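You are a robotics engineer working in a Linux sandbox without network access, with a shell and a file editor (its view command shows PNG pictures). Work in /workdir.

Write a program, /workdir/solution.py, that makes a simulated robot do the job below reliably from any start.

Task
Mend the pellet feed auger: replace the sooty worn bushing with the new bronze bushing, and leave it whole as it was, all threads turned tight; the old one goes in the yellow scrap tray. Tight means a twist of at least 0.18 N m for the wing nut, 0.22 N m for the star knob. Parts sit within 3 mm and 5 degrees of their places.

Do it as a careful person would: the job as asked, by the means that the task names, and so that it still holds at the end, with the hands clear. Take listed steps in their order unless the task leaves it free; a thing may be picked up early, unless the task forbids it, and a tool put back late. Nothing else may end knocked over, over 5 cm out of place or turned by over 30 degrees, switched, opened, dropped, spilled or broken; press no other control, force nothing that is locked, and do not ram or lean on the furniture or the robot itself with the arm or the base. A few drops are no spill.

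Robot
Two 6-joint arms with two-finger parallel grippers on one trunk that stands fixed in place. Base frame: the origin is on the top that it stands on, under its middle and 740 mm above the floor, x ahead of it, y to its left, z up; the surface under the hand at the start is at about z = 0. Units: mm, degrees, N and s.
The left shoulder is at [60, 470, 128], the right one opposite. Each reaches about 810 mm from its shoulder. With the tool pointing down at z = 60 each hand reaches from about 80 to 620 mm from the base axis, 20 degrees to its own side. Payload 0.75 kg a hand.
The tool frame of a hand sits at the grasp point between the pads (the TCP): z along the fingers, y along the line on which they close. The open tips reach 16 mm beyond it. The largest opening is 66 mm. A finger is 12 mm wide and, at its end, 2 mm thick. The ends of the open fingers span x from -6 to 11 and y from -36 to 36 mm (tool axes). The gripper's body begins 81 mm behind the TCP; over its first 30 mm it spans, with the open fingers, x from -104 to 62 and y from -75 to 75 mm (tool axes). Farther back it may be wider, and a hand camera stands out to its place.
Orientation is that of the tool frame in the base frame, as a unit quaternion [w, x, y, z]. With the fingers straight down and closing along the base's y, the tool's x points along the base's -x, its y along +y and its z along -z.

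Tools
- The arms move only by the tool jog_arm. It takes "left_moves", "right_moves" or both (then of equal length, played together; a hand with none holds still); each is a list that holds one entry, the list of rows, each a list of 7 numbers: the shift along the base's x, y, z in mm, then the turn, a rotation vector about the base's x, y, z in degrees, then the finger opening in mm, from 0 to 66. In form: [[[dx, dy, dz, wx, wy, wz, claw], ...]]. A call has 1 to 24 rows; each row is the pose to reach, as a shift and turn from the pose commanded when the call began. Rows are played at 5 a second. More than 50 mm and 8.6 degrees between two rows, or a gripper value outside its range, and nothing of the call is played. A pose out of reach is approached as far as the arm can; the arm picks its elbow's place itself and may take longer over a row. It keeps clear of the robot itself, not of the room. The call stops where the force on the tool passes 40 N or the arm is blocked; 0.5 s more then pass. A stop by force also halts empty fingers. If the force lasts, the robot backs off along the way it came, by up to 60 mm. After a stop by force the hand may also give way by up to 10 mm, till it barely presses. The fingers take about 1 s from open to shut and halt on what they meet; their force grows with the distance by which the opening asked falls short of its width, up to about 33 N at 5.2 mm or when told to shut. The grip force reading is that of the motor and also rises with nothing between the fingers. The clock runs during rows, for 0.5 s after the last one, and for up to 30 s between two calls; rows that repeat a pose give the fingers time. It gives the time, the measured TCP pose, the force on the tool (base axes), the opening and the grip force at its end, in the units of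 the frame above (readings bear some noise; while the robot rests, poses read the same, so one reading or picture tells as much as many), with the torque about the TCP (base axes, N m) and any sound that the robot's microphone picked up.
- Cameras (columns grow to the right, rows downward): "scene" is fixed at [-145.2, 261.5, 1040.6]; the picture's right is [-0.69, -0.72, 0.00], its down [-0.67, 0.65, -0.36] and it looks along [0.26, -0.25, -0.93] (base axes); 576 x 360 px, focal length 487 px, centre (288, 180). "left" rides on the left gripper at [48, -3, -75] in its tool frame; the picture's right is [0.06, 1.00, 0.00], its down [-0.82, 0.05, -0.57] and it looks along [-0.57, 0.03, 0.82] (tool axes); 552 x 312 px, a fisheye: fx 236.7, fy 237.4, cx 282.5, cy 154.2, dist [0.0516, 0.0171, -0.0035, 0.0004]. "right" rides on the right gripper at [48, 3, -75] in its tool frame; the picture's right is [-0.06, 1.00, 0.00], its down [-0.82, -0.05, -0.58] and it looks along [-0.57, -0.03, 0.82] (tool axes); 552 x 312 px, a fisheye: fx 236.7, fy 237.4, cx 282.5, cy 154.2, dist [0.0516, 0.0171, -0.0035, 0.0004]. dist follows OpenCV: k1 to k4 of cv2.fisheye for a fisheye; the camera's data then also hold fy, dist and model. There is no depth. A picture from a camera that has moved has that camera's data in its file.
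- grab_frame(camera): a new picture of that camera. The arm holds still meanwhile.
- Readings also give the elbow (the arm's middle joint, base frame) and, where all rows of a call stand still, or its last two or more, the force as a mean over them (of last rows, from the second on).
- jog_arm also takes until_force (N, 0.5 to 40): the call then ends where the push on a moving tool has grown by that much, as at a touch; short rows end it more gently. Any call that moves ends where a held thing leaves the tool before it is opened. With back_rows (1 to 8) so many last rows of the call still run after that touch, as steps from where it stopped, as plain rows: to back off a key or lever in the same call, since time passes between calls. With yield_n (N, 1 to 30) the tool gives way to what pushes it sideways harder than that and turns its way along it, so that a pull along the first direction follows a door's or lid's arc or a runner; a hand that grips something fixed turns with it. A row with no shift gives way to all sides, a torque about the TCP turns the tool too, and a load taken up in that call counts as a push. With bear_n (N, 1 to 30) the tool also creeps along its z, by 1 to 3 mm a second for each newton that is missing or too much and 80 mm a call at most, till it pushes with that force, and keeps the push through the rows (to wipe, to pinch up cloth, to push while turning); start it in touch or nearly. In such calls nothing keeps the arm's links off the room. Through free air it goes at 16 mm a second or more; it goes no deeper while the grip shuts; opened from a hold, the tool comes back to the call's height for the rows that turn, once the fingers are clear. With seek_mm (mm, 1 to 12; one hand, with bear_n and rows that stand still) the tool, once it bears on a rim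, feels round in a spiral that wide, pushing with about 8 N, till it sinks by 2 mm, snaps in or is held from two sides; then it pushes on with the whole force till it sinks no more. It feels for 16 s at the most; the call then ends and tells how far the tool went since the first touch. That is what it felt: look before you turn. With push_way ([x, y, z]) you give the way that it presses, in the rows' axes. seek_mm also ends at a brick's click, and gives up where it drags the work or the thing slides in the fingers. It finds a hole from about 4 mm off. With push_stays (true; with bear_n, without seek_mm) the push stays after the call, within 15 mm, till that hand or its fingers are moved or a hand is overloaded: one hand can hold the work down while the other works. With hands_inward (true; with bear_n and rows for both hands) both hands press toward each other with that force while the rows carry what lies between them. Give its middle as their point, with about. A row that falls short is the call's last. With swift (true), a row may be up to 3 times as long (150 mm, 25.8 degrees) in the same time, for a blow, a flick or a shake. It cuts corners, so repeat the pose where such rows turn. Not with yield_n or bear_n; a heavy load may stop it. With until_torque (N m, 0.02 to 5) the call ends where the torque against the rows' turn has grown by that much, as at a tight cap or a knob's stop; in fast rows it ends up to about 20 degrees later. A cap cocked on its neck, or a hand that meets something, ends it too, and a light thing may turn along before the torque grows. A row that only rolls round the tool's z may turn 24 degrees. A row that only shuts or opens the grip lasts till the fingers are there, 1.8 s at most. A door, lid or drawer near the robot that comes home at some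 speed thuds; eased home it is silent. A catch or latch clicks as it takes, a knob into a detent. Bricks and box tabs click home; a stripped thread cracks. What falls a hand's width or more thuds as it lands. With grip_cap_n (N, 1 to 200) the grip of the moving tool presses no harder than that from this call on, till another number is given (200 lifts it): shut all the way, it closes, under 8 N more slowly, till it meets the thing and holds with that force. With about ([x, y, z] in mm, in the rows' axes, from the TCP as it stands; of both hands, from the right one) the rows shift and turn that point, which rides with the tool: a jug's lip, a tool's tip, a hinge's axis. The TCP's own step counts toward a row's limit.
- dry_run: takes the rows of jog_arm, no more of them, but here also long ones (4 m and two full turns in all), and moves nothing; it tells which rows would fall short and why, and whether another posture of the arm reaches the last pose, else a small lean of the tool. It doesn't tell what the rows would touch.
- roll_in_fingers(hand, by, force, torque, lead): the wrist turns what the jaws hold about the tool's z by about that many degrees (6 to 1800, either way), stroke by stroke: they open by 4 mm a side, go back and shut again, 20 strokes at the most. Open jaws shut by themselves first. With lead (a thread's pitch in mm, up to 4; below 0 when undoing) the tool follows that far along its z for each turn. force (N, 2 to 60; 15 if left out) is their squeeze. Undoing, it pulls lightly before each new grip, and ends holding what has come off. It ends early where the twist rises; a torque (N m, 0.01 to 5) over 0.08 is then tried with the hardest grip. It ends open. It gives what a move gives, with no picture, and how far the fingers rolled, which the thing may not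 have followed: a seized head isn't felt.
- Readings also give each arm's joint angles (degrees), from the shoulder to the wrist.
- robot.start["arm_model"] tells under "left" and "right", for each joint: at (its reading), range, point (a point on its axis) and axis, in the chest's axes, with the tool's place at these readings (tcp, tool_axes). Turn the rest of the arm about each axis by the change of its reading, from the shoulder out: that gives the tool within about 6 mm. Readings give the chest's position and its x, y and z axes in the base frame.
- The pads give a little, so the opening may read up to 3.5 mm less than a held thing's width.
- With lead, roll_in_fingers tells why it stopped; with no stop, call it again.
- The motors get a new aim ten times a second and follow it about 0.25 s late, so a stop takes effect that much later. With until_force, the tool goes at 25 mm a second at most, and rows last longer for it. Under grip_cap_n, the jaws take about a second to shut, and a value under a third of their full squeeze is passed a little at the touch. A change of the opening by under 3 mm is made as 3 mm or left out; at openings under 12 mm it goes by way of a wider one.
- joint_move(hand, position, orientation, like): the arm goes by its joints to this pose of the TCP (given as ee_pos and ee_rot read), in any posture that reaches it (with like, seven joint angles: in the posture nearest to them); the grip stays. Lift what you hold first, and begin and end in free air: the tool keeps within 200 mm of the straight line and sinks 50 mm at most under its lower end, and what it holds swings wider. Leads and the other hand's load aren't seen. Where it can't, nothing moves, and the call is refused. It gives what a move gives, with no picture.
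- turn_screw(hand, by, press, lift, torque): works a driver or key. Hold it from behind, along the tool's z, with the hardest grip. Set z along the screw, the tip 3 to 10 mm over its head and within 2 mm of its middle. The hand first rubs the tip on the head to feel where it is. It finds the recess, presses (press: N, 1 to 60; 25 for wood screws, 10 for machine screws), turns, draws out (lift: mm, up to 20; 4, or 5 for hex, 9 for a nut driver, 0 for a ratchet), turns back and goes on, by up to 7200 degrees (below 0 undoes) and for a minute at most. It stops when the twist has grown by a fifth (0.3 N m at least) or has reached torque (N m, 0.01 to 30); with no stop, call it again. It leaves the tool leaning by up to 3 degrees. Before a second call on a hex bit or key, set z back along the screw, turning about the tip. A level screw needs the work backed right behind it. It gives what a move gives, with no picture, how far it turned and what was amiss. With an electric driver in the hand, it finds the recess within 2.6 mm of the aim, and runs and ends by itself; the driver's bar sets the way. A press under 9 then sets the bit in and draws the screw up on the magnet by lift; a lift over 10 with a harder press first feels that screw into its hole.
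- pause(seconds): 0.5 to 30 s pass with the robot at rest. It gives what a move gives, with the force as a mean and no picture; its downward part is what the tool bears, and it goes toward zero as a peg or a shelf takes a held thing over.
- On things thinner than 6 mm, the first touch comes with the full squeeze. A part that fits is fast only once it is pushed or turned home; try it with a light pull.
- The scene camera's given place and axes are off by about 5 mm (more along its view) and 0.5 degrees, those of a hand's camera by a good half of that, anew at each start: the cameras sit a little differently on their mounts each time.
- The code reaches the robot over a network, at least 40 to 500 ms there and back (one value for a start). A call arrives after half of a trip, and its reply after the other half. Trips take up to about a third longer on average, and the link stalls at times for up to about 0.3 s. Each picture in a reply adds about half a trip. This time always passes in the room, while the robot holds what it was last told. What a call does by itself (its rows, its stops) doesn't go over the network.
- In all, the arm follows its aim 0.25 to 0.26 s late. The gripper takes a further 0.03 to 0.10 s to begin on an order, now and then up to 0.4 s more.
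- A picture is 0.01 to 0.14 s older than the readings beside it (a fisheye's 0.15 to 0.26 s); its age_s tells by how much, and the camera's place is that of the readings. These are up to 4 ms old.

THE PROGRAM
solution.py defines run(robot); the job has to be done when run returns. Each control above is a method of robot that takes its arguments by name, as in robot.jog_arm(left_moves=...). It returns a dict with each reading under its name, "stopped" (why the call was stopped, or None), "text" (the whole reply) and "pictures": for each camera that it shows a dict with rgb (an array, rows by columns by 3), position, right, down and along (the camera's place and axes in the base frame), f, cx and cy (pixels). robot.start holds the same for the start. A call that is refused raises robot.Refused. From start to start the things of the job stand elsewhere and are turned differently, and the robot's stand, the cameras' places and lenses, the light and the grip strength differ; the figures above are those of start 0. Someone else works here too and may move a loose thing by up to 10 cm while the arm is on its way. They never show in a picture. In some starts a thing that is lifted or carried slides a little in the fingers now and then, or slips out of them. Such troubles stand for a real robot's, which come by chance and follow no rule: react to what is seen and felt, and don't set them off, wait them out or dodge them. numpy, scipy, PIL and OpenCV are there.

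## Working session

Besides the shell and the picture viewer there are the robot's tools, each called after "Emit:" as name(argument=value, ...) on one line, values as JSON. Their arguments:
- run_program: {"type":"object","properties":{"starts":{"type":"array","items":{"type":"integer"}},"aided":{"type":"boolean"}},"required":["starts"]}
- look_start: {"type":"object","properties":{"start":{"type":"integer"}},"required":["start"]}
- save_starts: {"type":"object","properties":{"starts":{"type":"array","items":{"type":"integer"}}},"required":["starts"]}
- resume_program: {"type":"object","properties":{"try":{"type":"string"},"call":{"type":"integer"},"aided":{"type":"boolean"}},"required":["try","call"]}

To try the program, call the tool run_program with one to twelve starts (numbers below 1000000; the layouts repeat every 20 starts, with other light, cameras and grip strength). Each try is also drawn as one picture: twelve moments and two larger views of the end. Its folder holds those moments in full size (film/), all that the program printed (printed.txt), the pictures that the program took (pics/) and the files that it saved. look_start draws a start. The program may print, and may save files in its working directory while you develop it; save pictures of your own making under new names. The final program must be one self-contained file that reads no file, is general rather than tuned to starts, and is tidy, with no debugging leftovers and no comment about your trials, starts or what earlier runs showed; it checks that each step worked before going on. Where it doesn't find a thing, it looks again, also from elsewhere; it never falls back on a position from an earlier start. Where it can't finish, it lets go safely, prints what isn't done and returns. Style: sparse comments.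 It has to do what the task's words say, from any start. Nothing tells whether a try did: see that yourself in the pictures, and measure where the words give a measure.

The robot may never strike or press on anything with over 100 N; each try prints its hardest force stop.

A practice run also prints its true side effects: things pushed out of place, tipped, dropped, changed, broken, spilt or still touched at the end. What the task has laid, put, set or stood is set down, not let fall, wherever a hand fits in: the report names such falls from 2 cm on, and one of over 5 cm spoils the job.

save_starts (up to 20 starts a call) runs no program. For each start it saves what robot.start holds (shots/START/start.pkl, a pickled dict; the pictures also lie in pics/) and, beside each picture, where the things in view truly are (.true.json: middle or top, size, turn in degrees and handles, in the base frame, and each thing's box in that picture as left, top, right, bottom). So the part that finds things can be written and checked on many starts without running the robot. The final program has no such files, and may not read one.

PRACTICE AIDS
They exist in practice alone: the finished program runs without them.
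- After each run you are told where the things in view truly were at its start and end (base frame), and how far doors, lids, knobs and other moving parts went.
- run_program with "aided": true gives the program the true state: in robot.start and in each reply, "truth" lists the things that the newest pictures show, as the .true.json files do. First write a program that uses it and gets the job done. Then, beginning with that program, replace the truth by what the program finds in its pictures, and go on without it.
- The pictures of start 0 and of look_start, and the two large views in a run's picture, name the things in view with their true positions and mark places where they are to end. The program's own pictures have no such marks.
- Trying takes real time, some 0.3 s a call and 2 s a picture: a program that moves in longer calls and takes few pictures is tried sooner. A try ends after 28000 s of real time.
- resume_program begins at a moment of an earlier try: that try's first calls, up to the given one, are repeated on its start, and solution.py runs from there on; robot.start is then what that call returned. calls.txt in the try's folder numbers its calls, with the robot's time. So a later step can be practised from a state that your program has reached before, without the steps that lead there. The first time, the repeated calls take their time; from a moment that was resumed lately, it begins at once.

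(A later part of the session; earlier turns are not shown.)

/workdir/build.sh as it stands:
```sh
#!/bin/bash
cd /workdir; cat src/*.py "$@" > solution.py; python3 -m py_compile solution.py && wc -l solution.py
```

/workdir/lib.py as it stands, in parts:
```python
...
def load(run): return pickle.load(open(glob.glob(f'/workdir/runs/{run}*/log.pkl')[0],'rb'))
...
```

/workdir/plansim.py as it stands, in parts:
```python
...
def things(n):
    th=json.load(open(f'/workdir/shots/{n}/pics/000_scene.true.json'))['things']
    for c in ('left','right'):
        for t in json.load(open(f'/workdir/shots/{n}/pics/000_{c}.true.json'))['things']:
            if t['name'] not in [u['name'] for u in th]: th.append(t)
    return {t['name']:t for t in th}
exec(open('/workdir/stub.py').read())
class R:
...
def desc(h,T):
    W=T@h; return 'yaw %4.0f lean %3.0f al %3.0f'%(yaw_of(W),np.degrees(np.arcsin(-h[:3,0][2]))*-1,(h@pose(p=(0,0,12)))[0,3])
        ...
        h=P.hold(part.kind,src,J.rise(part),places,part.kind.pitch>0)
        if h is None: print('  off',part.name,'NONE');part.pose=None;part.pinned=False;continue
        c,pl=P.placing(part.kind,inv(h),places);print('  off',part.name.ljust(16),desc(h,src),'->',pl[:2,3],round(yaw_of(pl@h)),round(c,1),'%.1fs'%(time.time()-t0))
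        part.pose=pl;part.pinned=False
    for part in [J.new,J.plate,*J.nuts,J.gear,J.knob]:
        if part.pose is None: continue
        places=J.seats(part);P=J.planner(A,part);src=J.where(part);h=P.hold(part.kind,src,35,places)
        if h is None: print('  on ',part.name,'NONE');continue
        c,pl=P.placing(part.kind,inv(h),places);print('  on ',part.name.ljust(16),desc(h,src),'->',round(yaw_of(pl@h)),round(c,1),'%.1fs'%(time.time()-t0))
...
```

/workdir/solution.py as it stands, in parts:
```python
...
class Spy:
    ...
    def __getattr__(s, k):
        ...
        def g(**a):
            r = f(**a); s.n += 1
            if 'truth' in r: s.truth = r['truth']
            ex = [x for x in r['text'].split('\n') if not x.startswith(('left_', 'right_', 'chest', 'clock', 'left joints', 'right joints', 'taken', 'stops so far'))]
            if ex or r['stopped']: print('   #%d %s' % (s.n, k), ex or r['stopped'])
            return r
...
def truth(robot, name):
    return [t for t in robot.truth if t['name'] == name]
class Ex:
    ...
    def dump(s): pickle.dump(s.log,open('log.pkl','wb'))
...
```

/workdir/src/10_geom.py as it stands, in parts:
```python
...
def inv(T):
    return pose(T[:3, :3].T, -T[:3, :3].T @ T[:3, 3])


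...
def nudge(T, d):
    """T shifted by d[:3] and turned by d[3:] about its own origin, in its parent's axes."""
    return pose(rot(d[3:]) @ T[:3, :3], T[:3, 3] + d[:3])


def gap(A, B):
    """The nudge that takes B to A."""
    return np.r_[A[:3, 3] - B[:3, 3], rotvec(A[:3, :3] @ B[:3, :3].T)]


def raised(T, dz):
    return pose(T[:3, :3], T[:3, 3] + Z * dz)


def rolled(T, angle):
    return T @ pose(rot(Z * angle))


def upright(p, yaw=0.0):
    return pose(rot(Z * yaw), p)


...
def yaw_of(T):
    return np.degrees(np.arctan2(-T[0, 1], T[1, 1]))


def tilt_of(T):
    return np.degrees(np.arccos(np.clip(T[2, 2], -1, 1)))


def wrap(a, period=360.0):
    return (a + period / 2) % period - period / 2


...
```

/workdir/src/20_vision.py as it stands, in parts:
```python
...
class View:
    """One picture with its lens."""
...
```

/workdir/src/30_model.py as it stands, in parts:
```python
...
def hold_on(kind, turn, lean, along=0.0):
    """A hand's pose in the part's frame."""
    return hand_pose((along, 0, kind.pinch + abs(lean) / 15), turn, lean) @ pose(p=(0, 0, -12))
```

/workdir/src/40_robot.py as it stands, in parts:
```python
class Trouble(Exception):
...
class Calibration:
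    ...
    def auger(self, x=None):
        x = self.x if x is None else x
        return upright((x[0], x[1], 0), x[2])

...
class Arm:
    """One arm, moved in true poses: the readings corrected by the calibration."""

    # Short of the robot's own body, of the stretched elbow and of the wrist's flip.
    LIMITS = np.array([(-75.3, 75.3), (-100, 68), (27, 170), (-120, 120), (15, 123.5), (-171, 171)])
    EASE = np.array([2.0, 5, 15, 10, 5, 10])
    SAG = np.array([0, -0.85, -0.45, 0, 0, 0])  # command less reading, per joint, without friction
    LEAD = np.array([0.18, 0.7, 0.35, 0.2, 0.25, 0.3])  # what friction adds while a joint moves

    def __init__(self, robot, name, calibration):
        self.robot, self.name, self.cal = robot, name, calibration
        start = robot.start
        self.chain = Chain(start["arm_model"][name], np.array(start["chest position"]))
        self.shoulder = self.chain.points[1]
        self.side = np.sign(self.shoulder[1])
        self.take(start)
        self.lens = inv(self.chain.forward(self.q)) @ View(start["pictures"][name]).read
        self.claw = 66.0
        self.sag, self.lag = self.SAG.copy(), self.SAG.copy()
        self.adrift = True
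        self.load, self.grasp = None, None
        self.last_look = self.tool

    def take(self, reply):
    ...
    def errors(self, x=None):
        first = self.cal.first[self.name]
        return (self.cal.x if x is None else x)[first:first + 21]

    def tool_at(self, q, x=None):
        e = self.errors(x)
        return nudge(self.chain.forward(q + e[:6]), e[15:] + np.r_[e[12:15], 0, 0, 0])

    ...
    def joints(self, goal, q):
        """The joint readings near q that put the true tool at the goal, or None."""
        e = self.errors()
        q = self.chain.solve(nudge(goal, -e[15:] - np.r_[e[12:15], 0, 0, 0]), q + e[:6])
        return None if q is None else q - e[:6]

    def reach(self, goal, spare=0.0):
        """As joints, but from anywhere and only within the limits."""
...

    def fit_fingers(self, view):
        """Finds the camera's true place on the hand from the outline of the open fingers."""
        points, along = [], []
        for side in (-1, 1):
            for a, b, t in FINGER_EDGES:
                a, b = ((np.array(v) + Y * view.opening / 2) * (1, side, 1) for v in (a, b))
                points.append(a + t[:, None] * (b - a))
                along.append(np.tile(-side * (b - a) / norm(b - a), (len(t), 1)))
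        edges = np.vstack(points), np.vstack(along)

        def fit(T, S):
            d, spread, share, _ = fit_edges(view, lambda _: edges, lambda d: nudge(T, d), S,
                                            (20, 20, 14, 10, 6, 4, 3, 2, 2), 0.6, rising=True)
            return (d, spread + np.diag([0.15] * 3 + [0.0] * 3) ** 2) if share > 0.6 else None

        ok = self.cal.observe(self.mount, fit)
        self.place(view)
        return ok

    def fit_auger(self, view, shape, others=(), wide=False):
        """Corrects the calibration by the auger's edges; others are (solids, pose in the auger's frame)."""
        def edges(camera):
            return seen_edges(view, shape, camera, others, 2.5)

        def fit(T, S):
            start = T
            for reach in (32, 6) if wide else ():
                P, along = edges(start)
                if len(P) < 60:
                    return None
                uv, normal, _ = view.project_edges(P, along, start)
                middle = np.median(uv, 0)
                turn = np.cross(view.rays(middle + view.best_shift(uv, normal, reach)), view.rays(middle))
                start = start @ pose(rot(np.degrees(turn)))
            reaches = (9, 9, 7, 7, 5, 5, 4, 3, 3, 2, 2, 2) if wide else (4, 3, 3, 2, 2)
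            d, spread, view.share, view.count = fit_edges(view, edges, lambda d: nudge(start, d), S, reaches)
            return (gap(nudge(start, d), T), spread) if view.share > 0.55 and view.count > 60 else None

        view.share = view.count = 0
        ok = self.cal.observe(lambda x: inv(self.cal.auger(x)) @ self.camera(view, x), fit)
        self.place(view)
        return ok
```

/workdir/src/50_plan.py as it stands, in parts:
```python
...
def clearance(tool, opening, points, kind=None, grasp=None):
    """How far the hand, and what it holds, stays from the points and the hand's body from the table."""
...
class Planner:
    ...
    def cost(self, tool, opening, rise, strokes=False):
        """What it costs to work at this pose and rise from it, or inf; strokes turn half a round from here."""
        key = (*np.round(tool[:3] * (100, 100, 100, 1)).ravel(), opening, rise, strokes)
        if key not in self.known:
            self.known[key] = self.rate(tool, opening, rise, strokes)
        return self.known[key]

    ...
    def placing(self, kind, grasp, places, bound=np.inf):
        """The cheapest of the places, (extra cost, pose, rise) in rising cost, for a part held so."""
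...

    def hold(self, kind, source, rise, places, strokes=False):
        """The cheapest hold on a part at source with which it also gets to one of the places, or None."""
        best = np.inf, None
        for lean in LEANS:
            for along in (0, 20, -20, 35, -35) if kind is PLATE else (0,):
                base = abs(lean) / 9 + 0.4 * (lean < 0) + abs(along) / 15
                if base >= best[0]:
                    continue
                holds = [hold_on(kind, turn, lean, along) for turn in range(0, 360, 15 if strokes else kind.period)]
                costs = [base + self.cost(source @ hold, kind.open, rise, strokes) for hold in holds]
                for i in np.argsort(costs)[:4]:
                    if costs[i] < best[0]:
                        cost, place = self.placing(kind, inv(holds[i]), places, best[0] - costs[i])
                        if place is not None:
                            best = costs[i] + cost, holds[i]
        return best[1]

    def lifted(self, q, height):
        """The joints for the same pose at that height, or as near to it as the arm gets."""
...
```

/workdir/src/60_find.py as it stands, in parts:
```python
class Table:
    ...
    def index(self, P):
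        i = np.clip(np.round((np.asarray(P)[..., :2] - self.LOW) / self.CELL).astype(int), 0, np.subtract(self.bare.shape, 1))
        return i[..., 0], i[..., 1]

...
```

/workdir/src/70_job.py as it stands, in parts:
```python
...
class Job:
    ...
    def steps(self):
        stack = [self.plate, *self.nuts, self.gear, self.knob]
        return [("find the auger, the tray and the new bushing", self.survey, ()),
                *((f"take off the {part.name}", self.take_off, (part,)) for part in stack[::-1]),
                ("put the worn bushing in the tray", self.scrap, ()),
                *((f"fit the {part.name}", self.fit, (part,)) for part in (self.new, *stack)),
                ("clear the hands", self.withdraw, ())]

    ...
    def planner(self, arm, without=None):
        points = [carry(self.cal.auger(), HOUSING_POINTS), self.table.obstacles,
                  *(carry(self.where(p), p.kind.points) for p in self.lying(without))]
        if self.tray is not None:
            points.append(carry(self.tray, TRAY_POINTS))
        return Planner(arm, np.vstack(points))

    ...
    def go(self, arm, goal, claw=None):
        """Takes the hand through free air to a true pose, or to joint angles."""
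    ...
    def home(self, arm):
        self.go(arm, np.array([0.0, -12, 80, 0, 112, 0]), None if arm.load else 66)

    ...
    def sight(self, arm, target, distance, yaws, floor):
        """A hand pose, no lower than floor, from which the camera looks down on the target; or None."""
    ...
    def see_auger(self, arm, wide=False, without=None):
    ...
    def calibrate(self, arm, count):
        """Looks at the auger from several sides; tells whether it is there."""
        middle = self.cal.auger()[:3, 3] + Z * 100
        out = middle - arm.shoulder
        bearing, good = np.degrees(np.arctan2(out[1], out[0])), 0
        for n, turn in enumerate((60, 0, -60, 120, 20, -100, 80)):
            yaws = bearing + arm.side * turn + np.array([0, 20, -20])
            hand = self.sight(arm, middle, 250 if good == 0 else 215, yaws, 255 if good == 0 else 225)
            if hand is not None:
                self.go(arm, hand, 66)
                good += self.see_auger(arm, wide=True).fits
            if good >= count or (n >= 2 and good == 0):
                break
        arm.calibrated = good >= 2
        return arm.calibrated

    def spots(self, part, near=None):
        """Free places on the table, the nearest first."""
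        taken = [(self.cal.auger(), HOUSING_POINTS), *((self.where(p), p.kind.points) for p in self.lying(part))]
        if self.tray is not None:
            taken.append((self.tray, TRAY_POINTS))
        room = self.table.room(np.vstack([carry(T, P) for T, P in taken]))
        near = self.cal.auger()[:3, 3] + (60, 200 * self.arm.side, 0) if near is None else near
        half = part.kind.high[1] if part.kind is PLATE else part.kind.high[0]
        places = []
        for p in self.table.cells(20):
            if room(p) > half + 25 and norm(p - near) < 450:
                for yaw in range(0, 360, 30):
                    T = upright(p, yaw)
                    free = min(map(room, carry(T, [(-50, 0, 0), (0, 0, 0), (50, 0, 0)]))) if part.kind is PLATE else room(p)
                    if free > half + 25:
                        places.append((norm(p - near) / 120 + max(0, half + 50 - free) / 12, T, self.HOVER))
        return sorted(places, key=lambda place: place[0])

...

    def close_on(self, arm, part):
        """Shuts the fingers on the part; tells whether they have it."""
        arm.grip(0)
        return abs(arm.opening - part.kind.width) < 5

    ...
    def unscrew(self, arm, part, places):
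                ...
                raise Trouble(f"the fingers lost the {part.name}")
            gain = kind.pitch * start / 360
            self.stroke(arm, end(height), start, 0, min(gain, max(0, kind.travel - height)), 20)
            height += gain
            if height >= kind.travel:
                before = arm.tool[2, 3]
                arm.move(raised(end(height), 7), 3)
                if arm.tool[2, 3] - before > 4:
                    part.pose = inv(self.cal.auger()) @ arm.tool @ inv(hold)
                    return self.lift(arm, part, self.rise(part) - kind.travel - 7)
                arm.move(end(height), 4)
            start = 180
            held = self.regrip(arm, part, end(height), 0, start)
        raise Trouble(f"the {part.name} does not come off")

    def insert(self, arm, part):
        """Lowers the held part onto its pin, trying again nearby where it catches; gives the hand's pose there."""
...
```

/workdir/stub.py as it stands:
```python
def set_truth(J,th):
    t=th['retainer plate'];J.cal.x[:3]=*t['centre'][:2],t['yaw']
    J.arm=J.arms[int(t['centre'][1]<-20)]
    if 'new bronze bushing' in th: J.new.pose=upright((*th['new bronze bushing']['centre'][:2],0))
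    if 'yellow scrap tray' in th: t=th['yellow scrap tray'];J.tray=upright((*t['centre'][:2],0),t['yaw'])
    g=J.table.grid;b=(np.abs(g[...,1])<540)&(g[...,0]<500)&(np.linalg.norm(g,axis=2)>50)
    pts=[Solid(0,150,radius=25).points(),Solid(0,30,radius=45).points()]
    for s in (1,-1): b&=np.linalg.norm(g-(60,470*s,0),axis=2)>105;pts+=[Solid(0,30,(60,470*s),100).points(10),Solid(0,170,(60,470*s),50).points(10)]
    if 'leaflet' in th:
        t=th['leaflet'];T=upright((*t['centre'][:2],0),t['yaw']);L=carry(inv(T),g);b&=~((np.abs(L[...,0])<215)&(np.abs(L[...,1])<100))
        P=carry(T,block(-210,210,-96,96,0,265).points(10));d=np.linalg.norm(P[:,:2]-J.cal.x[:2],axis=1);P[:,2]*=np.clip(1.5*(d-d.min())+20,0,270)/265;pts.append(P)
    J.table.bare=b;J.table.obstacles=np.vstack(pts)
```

```bash
cd /workdir && python3 - <<'E'
s=open('plansim.py').read()
s=s.replace("        c,pl=P.placing(part.kind,inv(h),places);print('  off'","        h0=h\n        if part.kind.pitch: h=upright((0,0,0),-yaw_of(h))@h\n        c,pl=P.placing(part.kind,inv(h),places);print('  off'").replace("desc(h,src),'->',pl[:2,3]","desc(h0,src),'->',pl[:2,3]")
s=s.replace("if h is None: print('  on ',part.name,'NONE');continue","""if h is None:
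            print('  on ',part.name,'NONE')
            for lean in (24,30,36,42,-24,-30,-36):
                print(lean,[t for t in range(0,360,15) if P.cost(src@hold_on(part.kind,t,lean),part.kind.open,35)<99],[t for t in range(0,360,15) if A.reach(src@hold_on(part.kind,t,lean)) is not None],P.placing(part.kind,inv(hold_on(part.kind,0,lean)),places)[0])
            continue""")
open('plansim.py','w').write(s)
s=open('src/70_job.py').read()
s=s.replace("part.pose = inv(self.cal.auger()) @ arm.tool @ inv(hold)","part.pose = rolled(inv(self.cal.auger()) @ arm.tool @ inv(hold), yaw_of(hold))")
open('src/70_job.py','w').write(s)
E
python3 plansim.py 14 12 0 8
```

```text
== layout 14 left
  off star knob        yaw  -45 lean   0 al   0 -> [280. 260.] -120 0.3 1.2s
  off drive gear       yaw  -60 lean   0 al   0 -> [300. 360.] -30 0.8 2.2s
  off second wing nut  yaw  -45 lean   0 al   0 -> [200. 280.] -60 0.9 4.7s
  off first wing nut   yaw  -60 lean   0 al   0 -> [400. 360.] 0 1.2 6.9s
  off retainer plate   yaw  -90 lean   0 al   0 -> [300. 460.] 0 1.7 7.2s
  off worn bushing     yaw  -45 lean -12 al   0 -> [ 181. -105.] -120 2.3 15.4s
  on  new bushing NONE
24 [] [0, 15, 30, 45, 60, 75, 315, 330, 345] 1.0300599750146462
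30 [] [0, 15, 30, 45, 60, 75, 300, 315, 330, 345] 1.0192557357472323
36 [] [0, 15, 30, 45, 60, 75, 300, 315, 330, 345] 1.0845110054048148
42 [] [0, 15, 30, 45, 60, 75, 300, 315, 330, 345] 0.9481487147628733
-24 [] [135, 150, 165, 180, 195, 210, 225, 240, 255] 1.1719439883661669
-30 [] [120, 135, 150, 165, 180, 195, 210, 225, 240, 255] 1.2101358819850592
-36 [] [120, 135, 150, 165, 180, 195, 210, 225, 240, 255] 1.1702823792794044
  on  retainer plate   yaw   -0 lean   0 al   0 -> -90 0.0 16.6s
  on  first wing nut   yaw   -0 lean   0 al   0 -> -60 1.1 17.3s
  on  second wing nut  yaw  -60 lean   0 al   0 -> -45 1.1 17.9s
  on  drive gear       yaw  -30 lean   0 al   0 -> -60 0.0 18.0s
  on  star knob        yaw -120 lean   0 al   0 -> -45 0.0 18.3s
== layout 12 left
  off star knob        yaw   -0 lean  12 al   0 -> [200. 260.] 180 0.2 0.6s
  off drive gear       yaw   45 lean  12 al   0 -> [100. 280.] -15 0.9 1.0s
  off second wing nut  yaw   15 lean   6 al   0 -> [180. 340.] -90 1.3 2.1s
  off first wing nut   yaw   15 lean  18 al   0 -> [240. 460.] 90 1.8 3.0s
  off retainer plate   yaw   90 lean  36 al   0 -> [380. 480.] 0 3.2 3.6s
  off worn bushing     yaw   75 lean  42 al   0 -> [ 145. -215.] 60 2.5 5.7s
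  on  new bushing      yaw   90 lean  12 al   0 -> 15 1.3 6.6s
  on  retainer plate   yaw   -0 lean  36 al   0 -> 90 1.2 7.1s
  on  first wing nut   yaw   90 lean  18 al   0 -> 15 1.3 7.5s
  on  second wing nut  yaw  -90 lean   6 al   0 -> 15 1.8 8.1s
  on  drive gear       yaw  -30 lean  12 al   0 -> 30 0.4 8.5s
  on  star knob        yaw  180 lean  12 al   0 -> 15 0.3 8.6s
== layout 0 left
  off star knob        yaw   15 lean  12 al   0 -> [180. 300.] -90 0.4 0.8s
  off drive gear       yaw   45 lean  12 al   0 -> [ 80. 280.] -15 1.1 1.3s
  off second wing nut  yaw   15 lean   6 al   0 -> [220. 380.] 90 1.2 2.9s
  off first wing nut   yaw   15 lean  18 al   0 -> [240. 460.] 30 1.7 4.1s
  off retainer plate   yaw   90 lean  30 al -20 -> [380. 480.] 0 3.2 4.7s
  off worn bushing     yaw  -15 lean  42 al   0 -> [ 145. -215.] 60 2.6 5.9s
  on  new bushing      yaw   75 lean  12 al   0 -> 15 1.3 7.0s
  on  retainer plate   yaw   -0 lean  30 al -20 -> 90 1.2 7.5s
  on  first wing nut   yaw   30 lean  18 al   0 -> 15 1.3 7.9s
  on  second wing nut  yaw   90 lean   6 al   0 -> 15 1.9 8.4s
  on  drive gear       yaw  -15 lean  12 al   0 -> 45 0.7 8.6s
  on  star knob        yaw  -90 lean  12 al   0 -> 15 0.3 8.9s
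== layout 8 left
  off star knob        yaw  -60 lean   0 al   0 -> [240. 320.] -30 0.1 0.4s
  off drive gear       yaw  -75 lean   0 al   0 -> [240. 420.] -15 0.9 1.2s
  off second wing nut  yaw  -45 lean   0 al   0 -> [300. 260.] 90 0.8 3.2s
  off first wing nut   yaw  -60 lean   0 al   0 -> [160. 280.] 0 0.9 4.6s
  off retainer plate   yaw  -90 lean   0 al   0 -> [320. 440.] 120 2.8 5.1s
  off worn bushing     yaw  -60 lean  24 al   0 -> [ 180. -150.] 60 1.5 7.4s
  on  new bushing      yaw  -60 lean   0 al   0 -> -75 1.1 8.2s
  on  retainer plate   yaw  120 lean   0 al   0 -> -90 0.0 8.2s
  on  first wing nut   yaw   -0 lean   0 al   0 -> -60 1.1 8.6s
  on  second wing nut  yaw   90 lean   0 al   0 -> -45 1.1 9.0s
  on  drive gear       yaw  -15 lean   0 al   0 -> -75 0.0 9.2s
  on  star knob        yaw  -30 lean   0 al   0 -> -60 0.0 9.4s
```

```bash
cd /workdir && cat > /tmp/t.py <<'E'
import sys;sys.path.insert(0,'/workdir')
from plansim import *
r=R();r.start=pickle.load(open(f'shots/14/start.pkl','rb'));J=Job(r);th=things(14);set_truth(J,th);A=J.arm
for p in J.parts:
    if p is not J.new: p.pose=None
P=J.planner(A,J.new);src=J.new.pose;print(src[:3,3])
for lean in (12,24,30,36,42,-12,-24,-30,-36,-42):
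  out=[]
  for t in (range(0,121,15) if lean>0 else range(180,301,15)):
    T=src@hold_on(BUSHING,t,lean);q=A.joints(T,np.array([70,10,70,0,100,0.]))
    out.append('%d:%s c%.0f'%(t,'None' if q is None else '%.1f/%.0f/%.0f/%.0f'%(q[0],q[3],q[4],wrap(q[5])),min(clearance(raised(T,z),52,P.points) for z in (0,12,24,35))))
  print(lean,' | '.join(out))
E
python3 /tmp/t.py
```

```text
[129.  98.   0.]
12 0:73.1/13/59/66 c-30 | 15:72.8/15/55/79 c-28 | 30:72.9/15/51/94 c-28 | 45:73.6/14/47/109 c-20 | 60:74.7/12/44/126 c-9 | 75:76.3/9/41/145 c-4 | 90:78.1/4/39/165 c6 | 105:80.1/-2/39/-174 c9 | 120:82.0/-7/40/-153 c11
24 0:67.3/24/66/55 c-32 | 15:66.5/28/59/65 c-32 | 30:66.4/31/52/76 c-32 | 45:67.3/33/44/89 c-24 | 60:69.3/33/36/104 c-11 | 75:72.4/28/28/125 c-6 | 90:76.4/14/23/154 c6 | 105:80.8/-6/22/-169 c13 | 120:85.0/-23/26/-136 c17
30 0:64.8/29/70/51 c-32 | 15:63.5/34/62/59 c-32 | 30:63.2/39/53/68 c-32 | 45:64.1/43/44/78 c-25 | 60:66.5/46/34/90 c-13 | 75:70.3/44/24/107 c-6 | 90:75.4/29/15/139 c6 | 105:81.2/-14/13/-161 c12 | 120:86.7/-41/20/-117 c18
36 0:62.5/33/74/47 c-32 | 15:60.9/39/65/54 c-32 | 30:60.3/45/56/61 c-32 | 45:61.0/52/46/67 c-28 | 60:63.5/60/35/75 c-16 | 75:68.1/66/23/84 c-6 | 90:74.4/68/10/100 c6 | 105:81.7/-54/5/-120 c12 | 120:88.5/-68/18/-89 c17
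42 0:60.5/37/78/44 c-32 | 15:58.4/43/69/49 c-32 | 30:57.5/51/59/54 c-32 | 45:58.1/61/48/58 c-30 | 60:60.7/72/37/60 c-16 | 75:65.8/88/25/60 c-7 | 90:73.3/119/13/48 c7 | 105:82.2/33/-9/153 c12 | 120:90.4/-98/20/-58 c13
-12 180:73.1/13/59/-114 c-18 | 195:72.8/15/55/-101 c-18 | 210:73.0/15/51/-86 c-15 | 225:73.6/14/47/-71 c-11 | 240:74.8/12/44/-54 c-9 | 255:76.3/9/41/-35 c-5 | 270:78.1/4/39/-15 c6 | 285:80.1/-2/39/6 c7 | 300:82.0/-7/40/27 c-6
-24 180:67.4/24/66/-125 c-24 | 195:66.5/28/59/-115 c-22 | 210:66.4/31/52/-103 c-23 | 225:67.3/33/44/-91 c-22 | 240:69.4/32/36/-75 c-10 | 255:72.5/27/28/-55 c-6 | 270:76.4/14/23/-26 c6 | 285:80.8/-6/22/11 c8 | 300:85.0/-23/26/44 c15
-30 180:64.8/29/70/-129 c-26 | 195:63.6/34/62/-121 c-23 | 210:63.3/38/53/-112 c-28 | 225:64.2/43/44/-102 c-24 | 240:66.5/46/34/-90 c-12 | 255:70.3/44/24/-72 c-6 | 270:75.5/29/15/-41 c6 | 285:81.2/-14/13/19 c11 | 300:86.7/-41/20/62 c17
-36 180:62.5/33/74/-133 c-30 | 195:60.9/39/65/-126 c-30 | 210:60.3/45/56/-119 c-31 | 225:61.1/52/46/-112 c-28 | 240:63.6/59/35/-105 c-14 | 255:68.1/66/23/-96 c-6 | 270:74.4/67/10/-79 c7 | 285:81.7/-53/5/58 c17 | 300:88.5/-68/18/91 c22
-42 180:60.5/36/78/-136 c-32 | 195:58.5/43/69/-131 c-32 | 210:57.5/51/59/-126 c-32 | 225:58.1/61/48/-122 c-30 | 240:60.7/72/37/-119 c-15 | 255:65.8/88/25/-119 c-7 | 270:73.3/118/13/-132 c8 | 285:82.2/33/-9/-28 c16 | 300:90.4/-97/20/121 c23
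```

```bash
cd /workdir && python3 - <<'E'
s=open('src/40_robot.py').read()
s=s.replace("(15, 123.5), (-171, 171)])\n    EASE = np.array([2.0, 5, 15, 10, 5, 10])","(9, 123.5), (-171, 171)])\n    EASE = np.array([2.0, 5, 15, 10, 10, 10])")
s=s.replace("        self.adrift = True\n        self.load","        self.adrift, self.calibrated = True, False\n        self.load")
open('src/40_robot.py','w').write(s)
s=open('src/50_plan.py').read()
s=s.replace("def hold(self, kind, source, rise, places, strokes=False):","def hold(self, kind, source, rise, places, strokes=False, step=15):")
s=s.replace("for turn in range(0, 360, 15 if strokes else kind.period)]","for turn in range(0, 360, step if strokes or kind.period == 15 else kind.period)]")
s=s.replace("""                            best = costs[i] + cost, holds[i]
        return best[1]""","""                            best = costs[i] + cost, holds[i]
        if best[1] is None and step > 5 and (strokes or kind is BUSHING):
            return self.hold(kind, source, rise, places, strokes, 5)
        return best[1]""")
open('src/50_plan.py','w').write(s)
s=open('src/70_job.py').read()
s=s.replace('''    def spots(self, part, near=None):''','''    def overview(self, arm):
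        """Pictures of the table from high above."""
        views = []
        for x, y in ((230, -140), (180, 60), (330, 60), (180, 300), (330, 420)):
            target = np.array([x, y * arm.side, 0.0])
            out = target - arm.shoulder
            yaws = np.degrees(np.arctan2(out[1], out[0])) + arm.side * np.array([0, 30, -30, 60])
            hand = self.sight(arm, target, 420, yaws, 305)
            if hand is not None:
                self.go(arm, hand, 66)
                views.append(self.see_auger(arm))
        return views

    def spots(self, part, near=None):''')
open('src/70_job.py','w').write(s)
E
cat > src/80_run.py <<'E'
def run(robot):
    job = Job(robot)
    for _, step, arguments in job.steps():
        step(*arguments)
E
cat > dev.py <<'E'
# ---- dev helpers
import pickle, time, os, io, traceback
np.set_printoptions(precision=1, suppress=True, linewidth=200)
class Spy:
    def __init__(s, robot, n=0): s._r = robot; s.start = robot.start; s.Refused = robot.Refused; s.n = n; s.truth = {}; s.clock=robot.start['clock']; s.note(robot.start); s.last=robot.start
    def note(s, r):
        for t in r.get('truth') or []:
            s.truth[t['name'] + ('' if 'nut' not in t['name'] else str([u for u in r['truth'] if 'nut' in u['name']].index(t)))] = t
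        if r.get('truth') is not None: s.fresh = r['truth']
    def __getattr__(s, k):
        f = getattr(s._r, k)
        def g(**a):
            r = f(**a); s.n += 1; s.note(r); s.clock = r.get('clock', s.clock)
            if 'left_force' in r: s.last = r
            ex = [x for x in r['text'].split('\n') if not x.startswith(('left_', 'right_', 'chest', 'clock', 'left joints', 'right joints', 'taken', 'stops so far'))]
            if k != 'dry_run' and (ex or r['stopped']): say('!', k, str(ex or r['stopped'])[:170].replace('the commanded pose is now the measured one', ''))
            return r
        return g
LOG, MOVES, D = [], [], {}
TRACE = open('trace.txt', 'w')
def say(*a, loud=False):
    r = D['robot']; line = '%d %.0fs ' % (r.n, r.clock) + ' '.join(('%.2f' % x if isinstance(x, float) else str(x)) for x in a)
    print(line, file=TRACE, flush=True)
    if loud: print(line)
def ps(T): return '%s y%.0f t%.0f' % (T[:3, 3], yaw_of(T), min(tilt_of(T), 180 - tilt_of(T)))
def true_of(part):
    key = part.name.split()[-1]; key = {'worn bushing': 'sooty', 'new bushing': 'bronze'}.get(part.name, key)
    return [(t['centre'], t['yaw'], t['tilt']) for t in getattr(D['robot'], 'fresh', []) if key in t['name'] and 'centre' in t]
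def hook(cls, name, after, before=None):
    f = getattr(cls, name)
    def g(self, *a, **k):
        pre = before(self, *a, **k) if before else None
        r = f(self, *a, **k); after(self, r, pre, *a, **k); return r
    setattr(cls, name, g)
def logpic(arm, v, pre):
    v.entry = dict(tag='%d' % arm.robot.n, rgb=v.rgb, f=v.f, c=v.c, k=v.k, pose=v.pose, tool=v.tool, op=arm.opening, truth=getattr(arm.robot, 'fresh', None), auger=arm.cal.auger(), load=arm.load and arm.load.name, grasp=arm.grasp, arm=arm.name)
    v.idx = len(LOG); LOG.append(v.entry)
hook(Arm, 'look', logpic)
def repose(arm, r, pre, v):
    if hasattr(v, 'entry'): v.entry.update(pose=v.pose, tool=v.tool, auger=arm.cal.auger())
hook(Arm, 'place', repose)
hook(Arm, 'fit_auger', lambda s, r, pre, v, *a, **k: say('  pic', v.idx, 'auger', r, float(v.share), v.count, 'corr', gap(v.tool, pre), 'at', ps(v.tool)), lambda s, v, *a, **k: v.tool)
hook(Arm, 'fit_fingers', lambda s, r, pre, v: r or say('  pic', v.idx, 'FINGERS FAILED'))
def played(s, r, pre, targets, *a, **k):
    MOVES.append((s.name, pre, targets[-1], s.q, s.lag, s.sag, k.get('free'), s.load and s.load.name))
    say('    mv', ps(s.tool), 'err', gap(s.tool, s.tool_at(targets[-1])), 'op', s.opening, 'F', np.array(r[s.name + '_force']), 'tw', float(s.twist))
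hook(Arm, 'play', played, lambda s, *a, **k: s.q)
hook(Job, 'match', lambda s, r, pre, v, part, guess, *a, **k: say('  pic', v.idx, 'held' if k.get('camera') is not None else 'part', part.name, ps(r[0]), 'moved', gap(r[0], guess), 'share', float(r[1]), true_of(part)))
hook(Job, 'close_on', lambda s, r, pre, arm, part: say('  shut', part.name, arm.opening))
hook(Arm, 'send', lambda s, r, pre, rows, *a, **k: len(rows) == 1 and abs(rows[0][5]) > 3 and say('    twist', float(s.twist), float(s.lag[5])))
_nt = next_try
def next_try(misses):
    r = _nt(misses); say('  MISS at', misses[-1], 'next', r, loud=True); return r
class Pk(pickle.Pickler):
    def persistent_id(s, o):
        if o is D['robot']: return 'ROBOT'
        if isinstance(o, (type, Kind)):
            for k, v in globals().items():
                if v is o: return k
class Unpk(pickle.Unpickler):
    def persistent_load(s, k): return D['robot'] if k == 'ROBOT' else globals()[k]
exec(open('/workdir/stub.py').read())
def truth_survey(self):
    R = self.robot
    for arm in self.arms: self.home(arm)
    pic = R.grab_frame(camera='scene')['pictures']['scene']; v = View(pic)
    LOG.append(dict(tag='scene', rgb=v.rgb, f=v.f, c=v.c, k=v.k, pose=v.pose, tool=None, truth=R.fresh))
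    set_truth(self, R.truth)
    self.cal.x[:2] += np.random.default_rng(1).normal(0, 4, 2); self.cal.P[:3, :3] = np.diag([15.0, 15, 4]) ** 2
    if not self.calibrate(self.arm, 4): raise Trouble('no calibration')
    say('calibrated', self.cal.x[:3], self.arm.errors(), loud=True)
    self.overview(self.arm)
    x = self.cal.x[:3].copy(); set_truth(self, R.truth); off = x - self.cal.x[:3]; self.cal.x[:3] = x
    self.new.pose = nudge(self.new.pose, np.r_[off[:2], 0, 0, 0, 0])
CFG = {}
exec(open('/workdir/cfg.py').read())
if CFG.get('truth'): Job.survey = truth_survey
def run(robot):
    first = 0
    if CFG.get('resume'):
        path, first = CFG['resume']; D['robot'] = Spy(robot)
        job, n = Unpk(open('/workdir/runs/%s/ck_%d.pkl' % (path, first), 'rb')).load(); D['robot'].n = n
        for a in job.arms:
            q = a.q; a.take(robot.start) if a.name + '_ee_pos' in robot.start else None; a.lag = a.lag + q - a.q
    else:
        D['robot'] = Spy(robot); job = Job(D['robot'])
    t0 = time.time()
    try:
        for i, (what, step, arguments) in enumerate(job.steps()):
            if i < first: continue
            if i > CFG.get('last', 99): break
            Pk(open('ck_%d.pkl' % i, 'wb')).dump((job, D['robot'].n)); say('STEP', i, what, loud=CFG.get('loud', False))
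            step(*arguments)
        say('DONE', loud=True)
    except Exception as e:
        say('FAILED', i, what, repr(e), loud=True); traceback.print_exc(file=TRACE)
        if not isinstance(e, Trouble): print(traceback.format_exc()[-700:])
    finally:
        try:
            v = View(D['robot'].grab_frame(camera='scene')['pictures']['scene']); LOG.append(dict(tag='end', rgb=v.rgb, f=v.f, c=v.c, k=v.k, pose=v.pose, tool=None, truth=getattr(D['robot'], 'fresh', None)))
        except Exception: pass
        pickle.dump(LOG, open('log.pkl', 'wb')); pickle.dump(MOVES, open('moves.pkl', 'wb')); print('real %.0f s, cpu %.0f s' % (time.time() - t0, time.process_time())); TRACE.flush()
E
echo "CFG=dict(truth=True,loud=True)" > cfg.py; ./build.sh dev.py; python3 plansim.py 14 | grep new
```

```text
1373 solution.py
  on  new bushing      yaw   90 lean  36 al   0 -> 75 1.1 13.6s
```

Emit:
run_program(starts=[0,6], aided=true)

```text
start 0: the program ran to its end; ended at 154 s after 77 calls; force stops 1, the hardest at 40 N; side effects: none; picture: runs/020_start0/film.png
truly, at the start (base frame, mm): new bronze bushing middle [176.0, 203.0, 12.0], turned 128.0 degrees; retainer plate middle [135.0, 60.0, 111.0], turned -90.0 degrees; drive gear middle [135.0, 60.0, 143.0], turned -90.0 degrees; wing nut middle [135.0, 115.0, 126.0], turned -90.0 degrees; wing nut middle [135.0, 5.0, 126.0], turned -90.0 degrees; star knob middle [135.0, 60.0, 164.0], turned -90.0 degrees; yellow scrap tray inside top [130.0, -230.0, 4.0], turned -90.0 degrees; leaflet middle [380.0, 165.0, 133.0], turned -102.0 degrees; yellow scrap tray middle [130.0, -230.0, 13.0], turned -90.0 degrees
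truly, at the end (base frame, mm): new bronze bushing middle [176.0, 203.0, 12.0], turned 128.0 degrees; retainer plate middle [135.0, 60.0, 111.0], turned -90.0 degrees; drive gear middle [135.0, 60.0, 143.0], turned -90.0 degrees; wing nut middle [135.0, 115.0, 126.0], turned -90.0 degrees; wing nut middle [135.0, 5.0, 126.0], turned -90.0 degrees; star knob middle [-1.0, 233.0, 14.0], turned 110.0 degrees; yellow scrap tray inside top [130.0, -230.0, 4.0], turned -90.0 degrees; leaflet middle [380.0, 165.0, 133.0], turned -102.0 degrees; yellow scrap tray middle [130.0, -230.0, 13.0], turned -90.0 degrees
0 0s STEP 0 find the auger, the tray and the new bushing
18 27s calibrated [139.9  61.8 -90.2] [-0.  -0.2  0.3 -0.8 -1.   1.2 -1.9 -0.4  0.1 -0.2  0.1 -0.2 -0.   0.   0.  -0.1 -0.3 -0.  -0.1 -0.  -0. ]
33 46s STEP 1 take off the star knob
76 153s FAILED 1 take off the star knob Lost('the star knob slipped out of the fingers')
real 89 s, cpu 6 s

start 6: the program ran to its end; ended at 929 s after 516 calls; force stops 0; side effects: none; picture: runs/020_start6/film.png
truly, at the start (base frame, mm): new bronze bushing middle [158.0, 25.0, 12.0], turned -103.0 degrees; retainer plate middle [285.0, 110.0, 111.0], turned -90.0 degrees; drive gear middle [285.0, 110.0, 143.0], turned -90.0 degrees; wing nut middle [285.0, 165.0, 126.0], turned -90.0 degrees; wing nut middle [285.0, 55.0, 126.0], turned -90.0 degrees; star knob middle [285.0, 110.0, 164.0], turned -90.0 degrees; yellow scrap tray inside top [280.0, -180.0, 4.0], turned -90.0 degrees; leaflet middle [483.0, 138.0, 133.0], turned -81.0 degrees; yellow scrap tray middle [280.0, -180.0, 13.0], turned -90.0 degrees
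truly, at the end (base frame, mm): retainer plate middle [286.0, 109.0, 111.0], turned -90.0 degrees; drive gear middle [285.0, 110.0, 143.0], turned -90.0 degrees; wing nut middle [285.0, 165.0, 126.0], turned 105.0 degrees; wing nut middle [285.0, 55.0, 126.0], turned 93.0 degrees; star knob middle [285.0, 110.0, 164.0], turned 45.0 degrees; sooty worn bushing middle [277.0, -151.0, 16.0], turned 115.0 degrees; yellow scrap tray inside top [280.0, -180.0, 4.0], turned -90.0 degrees
0 0s STEP 0 find the auger, the tray and the new bushing
17 21s calibrated [289.3 111.7 -90.2] [-0.   0.2 -0.  -1.1 -0.5 -0.7 -2.8  3.3  1.6 -0.1 -0.1 -0.1 -0.   0.   0.4  0.1 -0.1  0.1 -0.   0.   0. ]
32 38s STEP 1 take off the star knob
79 139s STEP 2 take off the drive gear
102 169s STEP 3 take off the second wing nut
153 285s STEP 4 take off the first wing nut
207 405s STEP 5 take off the retainer plate
228 434s STEP 6 put the worn bushing in the tray
252 466s STEP 7 fit the new bushing
281 504s STEP 8 fit the retainer plate
304 529s   MISS at [ 3.4 -1.5] next [0. 0.]
315 541s STEP 9 fit the first wing nut
335 571s   MISS at [0.6 0.1] next [-0.8 -0.4]
375 664s STEP 10 fit the second wing nut
429 776s STEP 11 fit the drive gear
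449 802s   MISS at [0.7 0.5] next [-0.8 -0.4]
458 812s STEP 12 fit the star knob
475 832s   MISS at [0.9 2.1] next [0. 0.]
512 924s STEP 13 clear the hands
515 929s DONE
real 556 s, cpu 37 s
```

```bash
cd /workdir && cut -c1-200 runs/020_start0/trace.txt | head -120
```

```text
0 0s STEP 0 find the auger, the tray and the new bushing
2 4s     mv [331.5 470.3 348.3] y-0 t1 err [-2.7 -0.   1.9 -0.2 -0.6 -0.1] op 66.00 F [ 8.  -1.1  7.5] tw 0.06
4 8s     mv [ 333.3 -471.3  349.1] y0 t1 err [-0.9 -1.5  2.7  0.1 -0.5  0.3] op 66.00 F [8.5 0.8 7.5] tw -0.01
6 12s     mv [163.3  66.1 276.7] y0 t20 err [-1.2 -0.5 -3.3  0.2 -0.2 -0.2] op 66.00 F [-5.  12.6 -6.7] tw 0.00
7 13s     mv [165.8  65.4 261.5] y0 t20 err [ 1.3 -1.2 -1.2  0.1  0.1 -0.2] op 66.00 F [  7.1 -14.8   6.2] tw -0.01
9 14s   pic 1 auger True 0.93 358 corr [ 3.1 -0.6 -0.6 -0.  -1.   0.7] at [168.7  65.4 259.9] y1 t19
10 17s     mv [150.4 133.  228.2] y-99 t25 err [-0.5 -0.1  3.2 -0.3 -0.2  0.1] op 66.00 F [ 3.7 -8.1  4.2] tw 0.06
12 18s   pic 2 auger True 1.00 217 corr [ 0.1  0.9 -0.8 -0.2  0.6  1.5] at [150.1 133.4 227.3] y-98 t26
13 21s     mv [168.2  87.3 222.1] y-140 t10 err [-0.9 -0.  -2.9  0.4  0.1 -0.1] op 66.00 F [-3.3  9.3 -4.5] tw 0.01
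15 22s   pic 3 auger True 0.91 411 corr [ 1.1 -0.2 -0.4  0.1 -0.1 -0.2] at [168.8  85.9 222. ] y-140 t10
16 26s     mv [156.6  83.1 228. ] y41 t20 err [ 1.7 -0.   0.3 -0.2 -0.   0.3] op 66.00 F [  5.2 -11.6   3.9] tw 0.02
18 27s   pic 4 auger True 0.96 339 corr [-0.4 -0.6  0.2 -0.2 -0.1 -0.4] at [155.4  82.8 228.3] y41 t20
18 27s calibrated [139.9  61.8 -90.2] [-0.  -0.2  0.3 -0.8 -1.   1.2 -1.9 -0.4  0.1 -0.2  0.1 -0.2 -0.   0.   0.  -0.1 -0.3 -0.  -0.1 -0.  -0. ]
19 31s     mv [195.9  -7.2 301.4] y-75 t9 err [-0.3  0.2 -3.6  0.5  0.4 -0.4] op 66.00 F [ -4.6  15.7 -12. ] tw -0.03
21 32s   pic 5 auger True 1.00 69 corr [-0.2 -0.2 -0.2 -0.1  0.1  0.3] at [195.9  -8.  301.6] y-74 t9
22 34s     mv [170.2 110.3 331. ] y-74 t5 err [ 2.2 -1.6  0.9 -0.2 -0.1 -0. ] op 66.00 F [  4.3 -14.6   8.2] tw -0.04
24 35s   pic 6 auger True 0.96 551 corr [-0.  0.  0.  0. -0. -0.] at [169.4 111.2 331.1] y-74 t5
25 37s     mv [255.8 176.2 308.2] y-56 t10 err [-1.6  0.3  3.2 -0.4 -0.   0.3] op 66.00 F [ 5.3 -8.1  6. ] tw -0.05
27 38s   pic 7 auger True 0.79 349 corr [ 0.  -0.2  0.2 -0.1  0.   0.1] at [255.9 176.  308.2] y-56 t11
28 41s     mv [150.5 350.1 334.9] y-55 t4 err [-1.4  4.9  4.8 -0.8 -0.8  0.3] op 66.00 F [ 1.6 -4.5  6.3] tw -0.02
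30 42s   pic 8 auger True 0.99 232 corr [ 0.1 -0.2  0.2 -0.  -0.  -0. ] at [150.6 350.  334.6] y-55 t4
31 45s     mv [279.2 430.8 329.6] y-10 t5 err [ 0.9 -1.8 -0.4 -0.2  0.3  0.5] op 66.00 F [-5.9  0.  -6.5] tw 0.06
33 46s   pic 9 auger True 0.82 346 corr [ 0.  -0.1  0.2 -0.1  0.   0.1] at [280.  430.8 329.7] y-10 t5
33 46s STEP 1 take off the star knob
34 51s     mv [142.4  60.9 275.7] y-151 t12 err [-0.3 -0.  -4.3  0.5  0.2 -0.4] op 50.00 F [-3.6 12.3 -6.4] tw 0.06
35 52s     mv [145.1  59.7 216.2] y-151 t12 err [ 2.4 -1.2 -1.8  0.1  0.1 -0.2] op 50.00 F [  4.4 -14.8   3.9] tw -0.01
37 53s   pic 10 auger True 0.89 254 corr [ 0.6  0.2 -0.5  0.1  0.   0. ] at [144.6  60.3 215.6] y-151 t12
37 53s   pic 10 part star knob [140.2  60.9 150.1] y-90 t0 moved [ 0.   0.1  0.1 -0.   0.1 -0.4] share 0.95 [([135.0, 60.0, 164.0], -90.0, 0)]
38 54s     mv [143.3  60.2 212.9] y-151 t12 err [ 0.7 -0.6 -0.7  0.2 -0.   0. ] op 50.00 F [  4.6 -14.5   4.2] tw -0.03
39 56s     mv [141.3  59.8 184.2] y-151 t12 err [-1.4 -1.   0.6 -0.3 -0.  -0. ] op 50.00 F [  3.2 -10.3   3.8] tw -0.00
40 56s     mv [142.3  61.6 183.2] y-151 t12 err [-0.4  0.8 -0.4  0.2 -0.   0. ] op 50.00 F [-0.7  1.4  0.7] tw 0.03
41 58s   shut star knob 30.00
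42 60s     mv [142.8  61.6 182.8] y-1 t12 err [ 0.1  0.8 -0.8  0.   0.1 -0.7] op 29.20 F [ 0.9  1.4 -1.5] tw -0.14
43 64s     mv [142.7  61.4 184.9] y-179 t12 err [-0.   0.6  1.3  0.2  0.1  0.6] op 29.20 F [ 0.5 -1.6  1.8] tw 0.03
44 67s     mv [144.   61.5 184.8] y-1 t12 err [ 1.3  0.7  0.6 -0.2 -0.  -0.9] op 29.20 F [ 1.5 -1.9  1.7] tw -0.15
45 71s     mv [142.7  61.3 186.5] y-179 t12 err [-0.   0.5  2.3  0.1 -0.   0.5] op 29.20 F [ 0.5 -0.2  4.4] tw 0.01
46 74s     mv [145.1  61.5 186.5] y-1 t12 err [ 2.4  0.7  1.7 -0.4 -0.3 -0.9] op 29.20 F [ 1.   3.7 -0.6] tw -0.11
47 77s     mv [143.2  61.4 187.4] y-179 t12 err [ 0.5  0.6  2.6  0.1 -0.1  0.6] op 29.20 F [0.3 1.6 1.6] tw -0.00
48 79s     mv [144.5  61.2 187.8] y-1 t12 err [ 1.8  0.4  2.4 -0.5 -0.3 -0.7] op 29.20 F [ 0.3  6.4 -0.2] tw -0.14
49 84s     mv [143.4  61.4 188.9] y-179 t12 err [ 0.7  0.6  3.5 -0.2 -0.   0.4] op 29.20 F [1.  1.6 6.1] tw 0.09
50 86s     mv [143.8  61.7 188.4] y-1 t12 err [ 1.1  0.9  2.3 -0.5 -0.2 -0.9] op 29.20 F [0.6 1.4 0.9] tw -0.10
51 89s     mv [143.4  61.6 189.2] y-180 t12 err [ 0.7  0.8  3.1 -0.2 -0.   0.3] op 29.20 F [-0.2  1.8  3.3] tw -0.02
52 92s     mv [144.1  61.4 188.8] y-1 t12 err [ 1.4  0.6  2.1 -0.4 -0.4 -0.9] op 29.20 F [-1.   5.7 -0.6] tw -0.11
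53 96s     mv [142.9  61.3 190.7] y-179 t12 err [ 0.2  0.5  4.   0.  -0.1  0.6] op 29.20 F [-0.4  3.7  4.5] tw 0.04
54 99s     mv [144.7  61.5 189.4] y-0 t12 err [ 2.   0.7  2.1 -0.4 -0.2 -0.4] op 29.20 F [1.8 2.4 2.2] tw -0.16
55 103s     mv [142.9  61.5 190.4] y-179 t12 err [ 0.2  0.7  3.1 -0.1 -0.   0.4] op 29.20 F [0.4 0.5 6.1] tw 0.02
56 106s     mv [144.5  61.6 190.3] y-0 t12 err [ 1.8  0.8  2.4 -0.4 -0.3 -0.5] op 29.20 F [ 0.   3.9 -1.3] tw -0.11
57 109s     mv [142.1  61.5 191.5] y-179 t12 err [-0.5  0.7  3.6 -0.1 -0.   0.6] op 29.20 F [ 1.4 -0.2  6.2] tw 0.04
58 112s     mv [144.9  61.5 190.7] y-0 t12 err [ 2.2  0.7  2.2 -0.4 -0.3 -0.3] op 29.20 F [0.5 3.2 1.3] tw -0.15
59 115s     mv [142.8  61.6 192. ] y-179 t12 err [ 0.1  0.8  3.4 -0.1 -0.   0.4] op 29.20 F [-1.2  3.1  3.4] tw 0.03
60 117s     mv [144.2  61.7 191.2] y-0 t12 err [ 1.5  0.9  2.  -0.6 -0.3 -0.5] op 29.20 F [0.2 2.9 1.9] tw -0.11
61 121s     mv [142.7  61.5 192.4] y-179 t12 err [ 0.1  0.7  3.2 -0.1 -0.   0.5] op 29.20 F [-0.7  4.7  2.4] tw 0.06
62 123s     mv [144.3  61.6 192. ] y-0 t12 err [ 1.6  0.8  2.2 -0.4 -0.3 -0.4] op 29.20 F [-0.5  2.4 -0.2] tw -0.11
63 126s     mv [142.8  61.5 194.1] y-179 t12 err [ 0.2  0.7  4.3 -0.1 -0.1  0.4] op 29.20 F [0.5 1.3 5.7] tw 0.08
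64 129s     mv [144.9  61.5 193.4] y-1 t12 err [ 2.2  0.7  3.  -0.5 -0.4 -0.8] op 29.20 F [-0.2  2.7  1.2] tw -0.16
65 132s     mv [142.5  61.5 193.8] y-179 t12 err [-0.1  0.7  3.4 -0.1 -0.   0.4] op 29.20 F [-1.   6.2 -0.1] tw 0.03
66 135s     mv [147.   61.2 194.5] y1 t12 err [ 4.3  0.4  3.5 -0.6 -0.4  0.6] op 29.60 F [ 1.7 -0.9  4.1] tw -0.05
67 136s     mv [146.8  61.  194.5] y1 t12 err [ 4.1  0.2 -3.6  0.5 -0.2  0.7] op 29.60 F [-1.1  9.9 -6.6] tw -0.00
68 137s     mv [146.7  61.3 194. ] y0 t12 err [ 4.   0.5  3.  -0.4 -0.3  0.3] op 29.60 F [ 5.5 -8.5  6.6] tw 0.02
69 140s     mv [143.2  60.9 194.4] y-179 t12 err [ 0.5  0.1  3.4 -0.2 -0.1  0.5] op 29.20 F [ 1.8 -3.6  5.9] tw 0.04
70 143s     mv [151.3  61.8 195.6] y1 t11 err [ 8.6  1.   4.5 -0.8 -0.8  0.8] op 29.20 F [2.2 3.  0. ] tw -0.03
71 144s     mv [151.3  61.9 195.1] y2 t12 err [ 8.6  1.  -2.9  0.2 -0.5  1.5] op 29.20 F [ 0.9  9.5 -5.3] tw 0.02
72 145s     mv [151.2  61.6 193.2] y1 t12 err [ 8.5  0.8  2.2 -0.2 -0.4  0.9] op 29.20 F [ 6.4 -8.2  8.2] tw 0.00
73 149s     mv [141.8  61.4 191.9] y-179 t12 err [-0.8  0.6  0.8  0.2  0.1  0.4] op 32.40 F [ 2.6 -5.9  8. ] tw 0.06
74 150s ! jog_arm ['stopped in row 7 (left hand): the force on the tool passed its limit at 40 N (the readings are from after the stop); ']
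74 150s     mv [141.8  45.6 194.2] y-97 t12 err [ -0.9 -15.2   3.2 -22.2  -3.9 -94.6] op 24.80 F [ 1.3 -4.9  2.8] tw -0.09
75 152s ! jog_arm ['stopped in row 6 (left hand): the held thing left the tool; ']
75 152s     mv [143.8  54.1 198.2] y-57 t11 err [  1.1  -6.7   0.2 -13.2  -2.2 -56.1] op 0.00 F [ 1.2 -1.3 -1.4] tw 0.01
76 153s     mv [144.   54.9 216.8] y-56 t11 err [ 0.3  0.8 -1.4  0.3  0.1  0.3] op 0.00 F [-2.2  3.8 -5.8] tw 0.02
76 153s FAILED 1 take off the star knob Lost('the star knob slipped out of the fingers')
Traceback (most recent call last):
  File "solution.py", line 1364, in run
    step(*arguments)
    ~~~~^^^^^^^^^^^^
  File "solution.py", line 1227, in take_off
    self.unscrew(arm, part, places)
    ~~~~~~~~~~~~^^^^^^^^^^^^^^^^^^^
  File "solution.py", line 1161, in unscrew
    return self.lift(arm, part, self.rise(part) - kind.travel - 7)
           ~~~~~~~~~^^^^^^^^^^^^^^^^^^^^^^^^^^^^^^^^^^^^^^^^^^^^^^
  File "solution.py", line 1085, in lift
    self.check_load(arm)
    ~~~~~~~~~~~~~~~^^^^^
  File "solution.py", line 900, in check_load
    raise Lost(f"the {part.name} slipped out of the fingers")
<run_path>.Lost: the star knob slipped out of the fingers
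```

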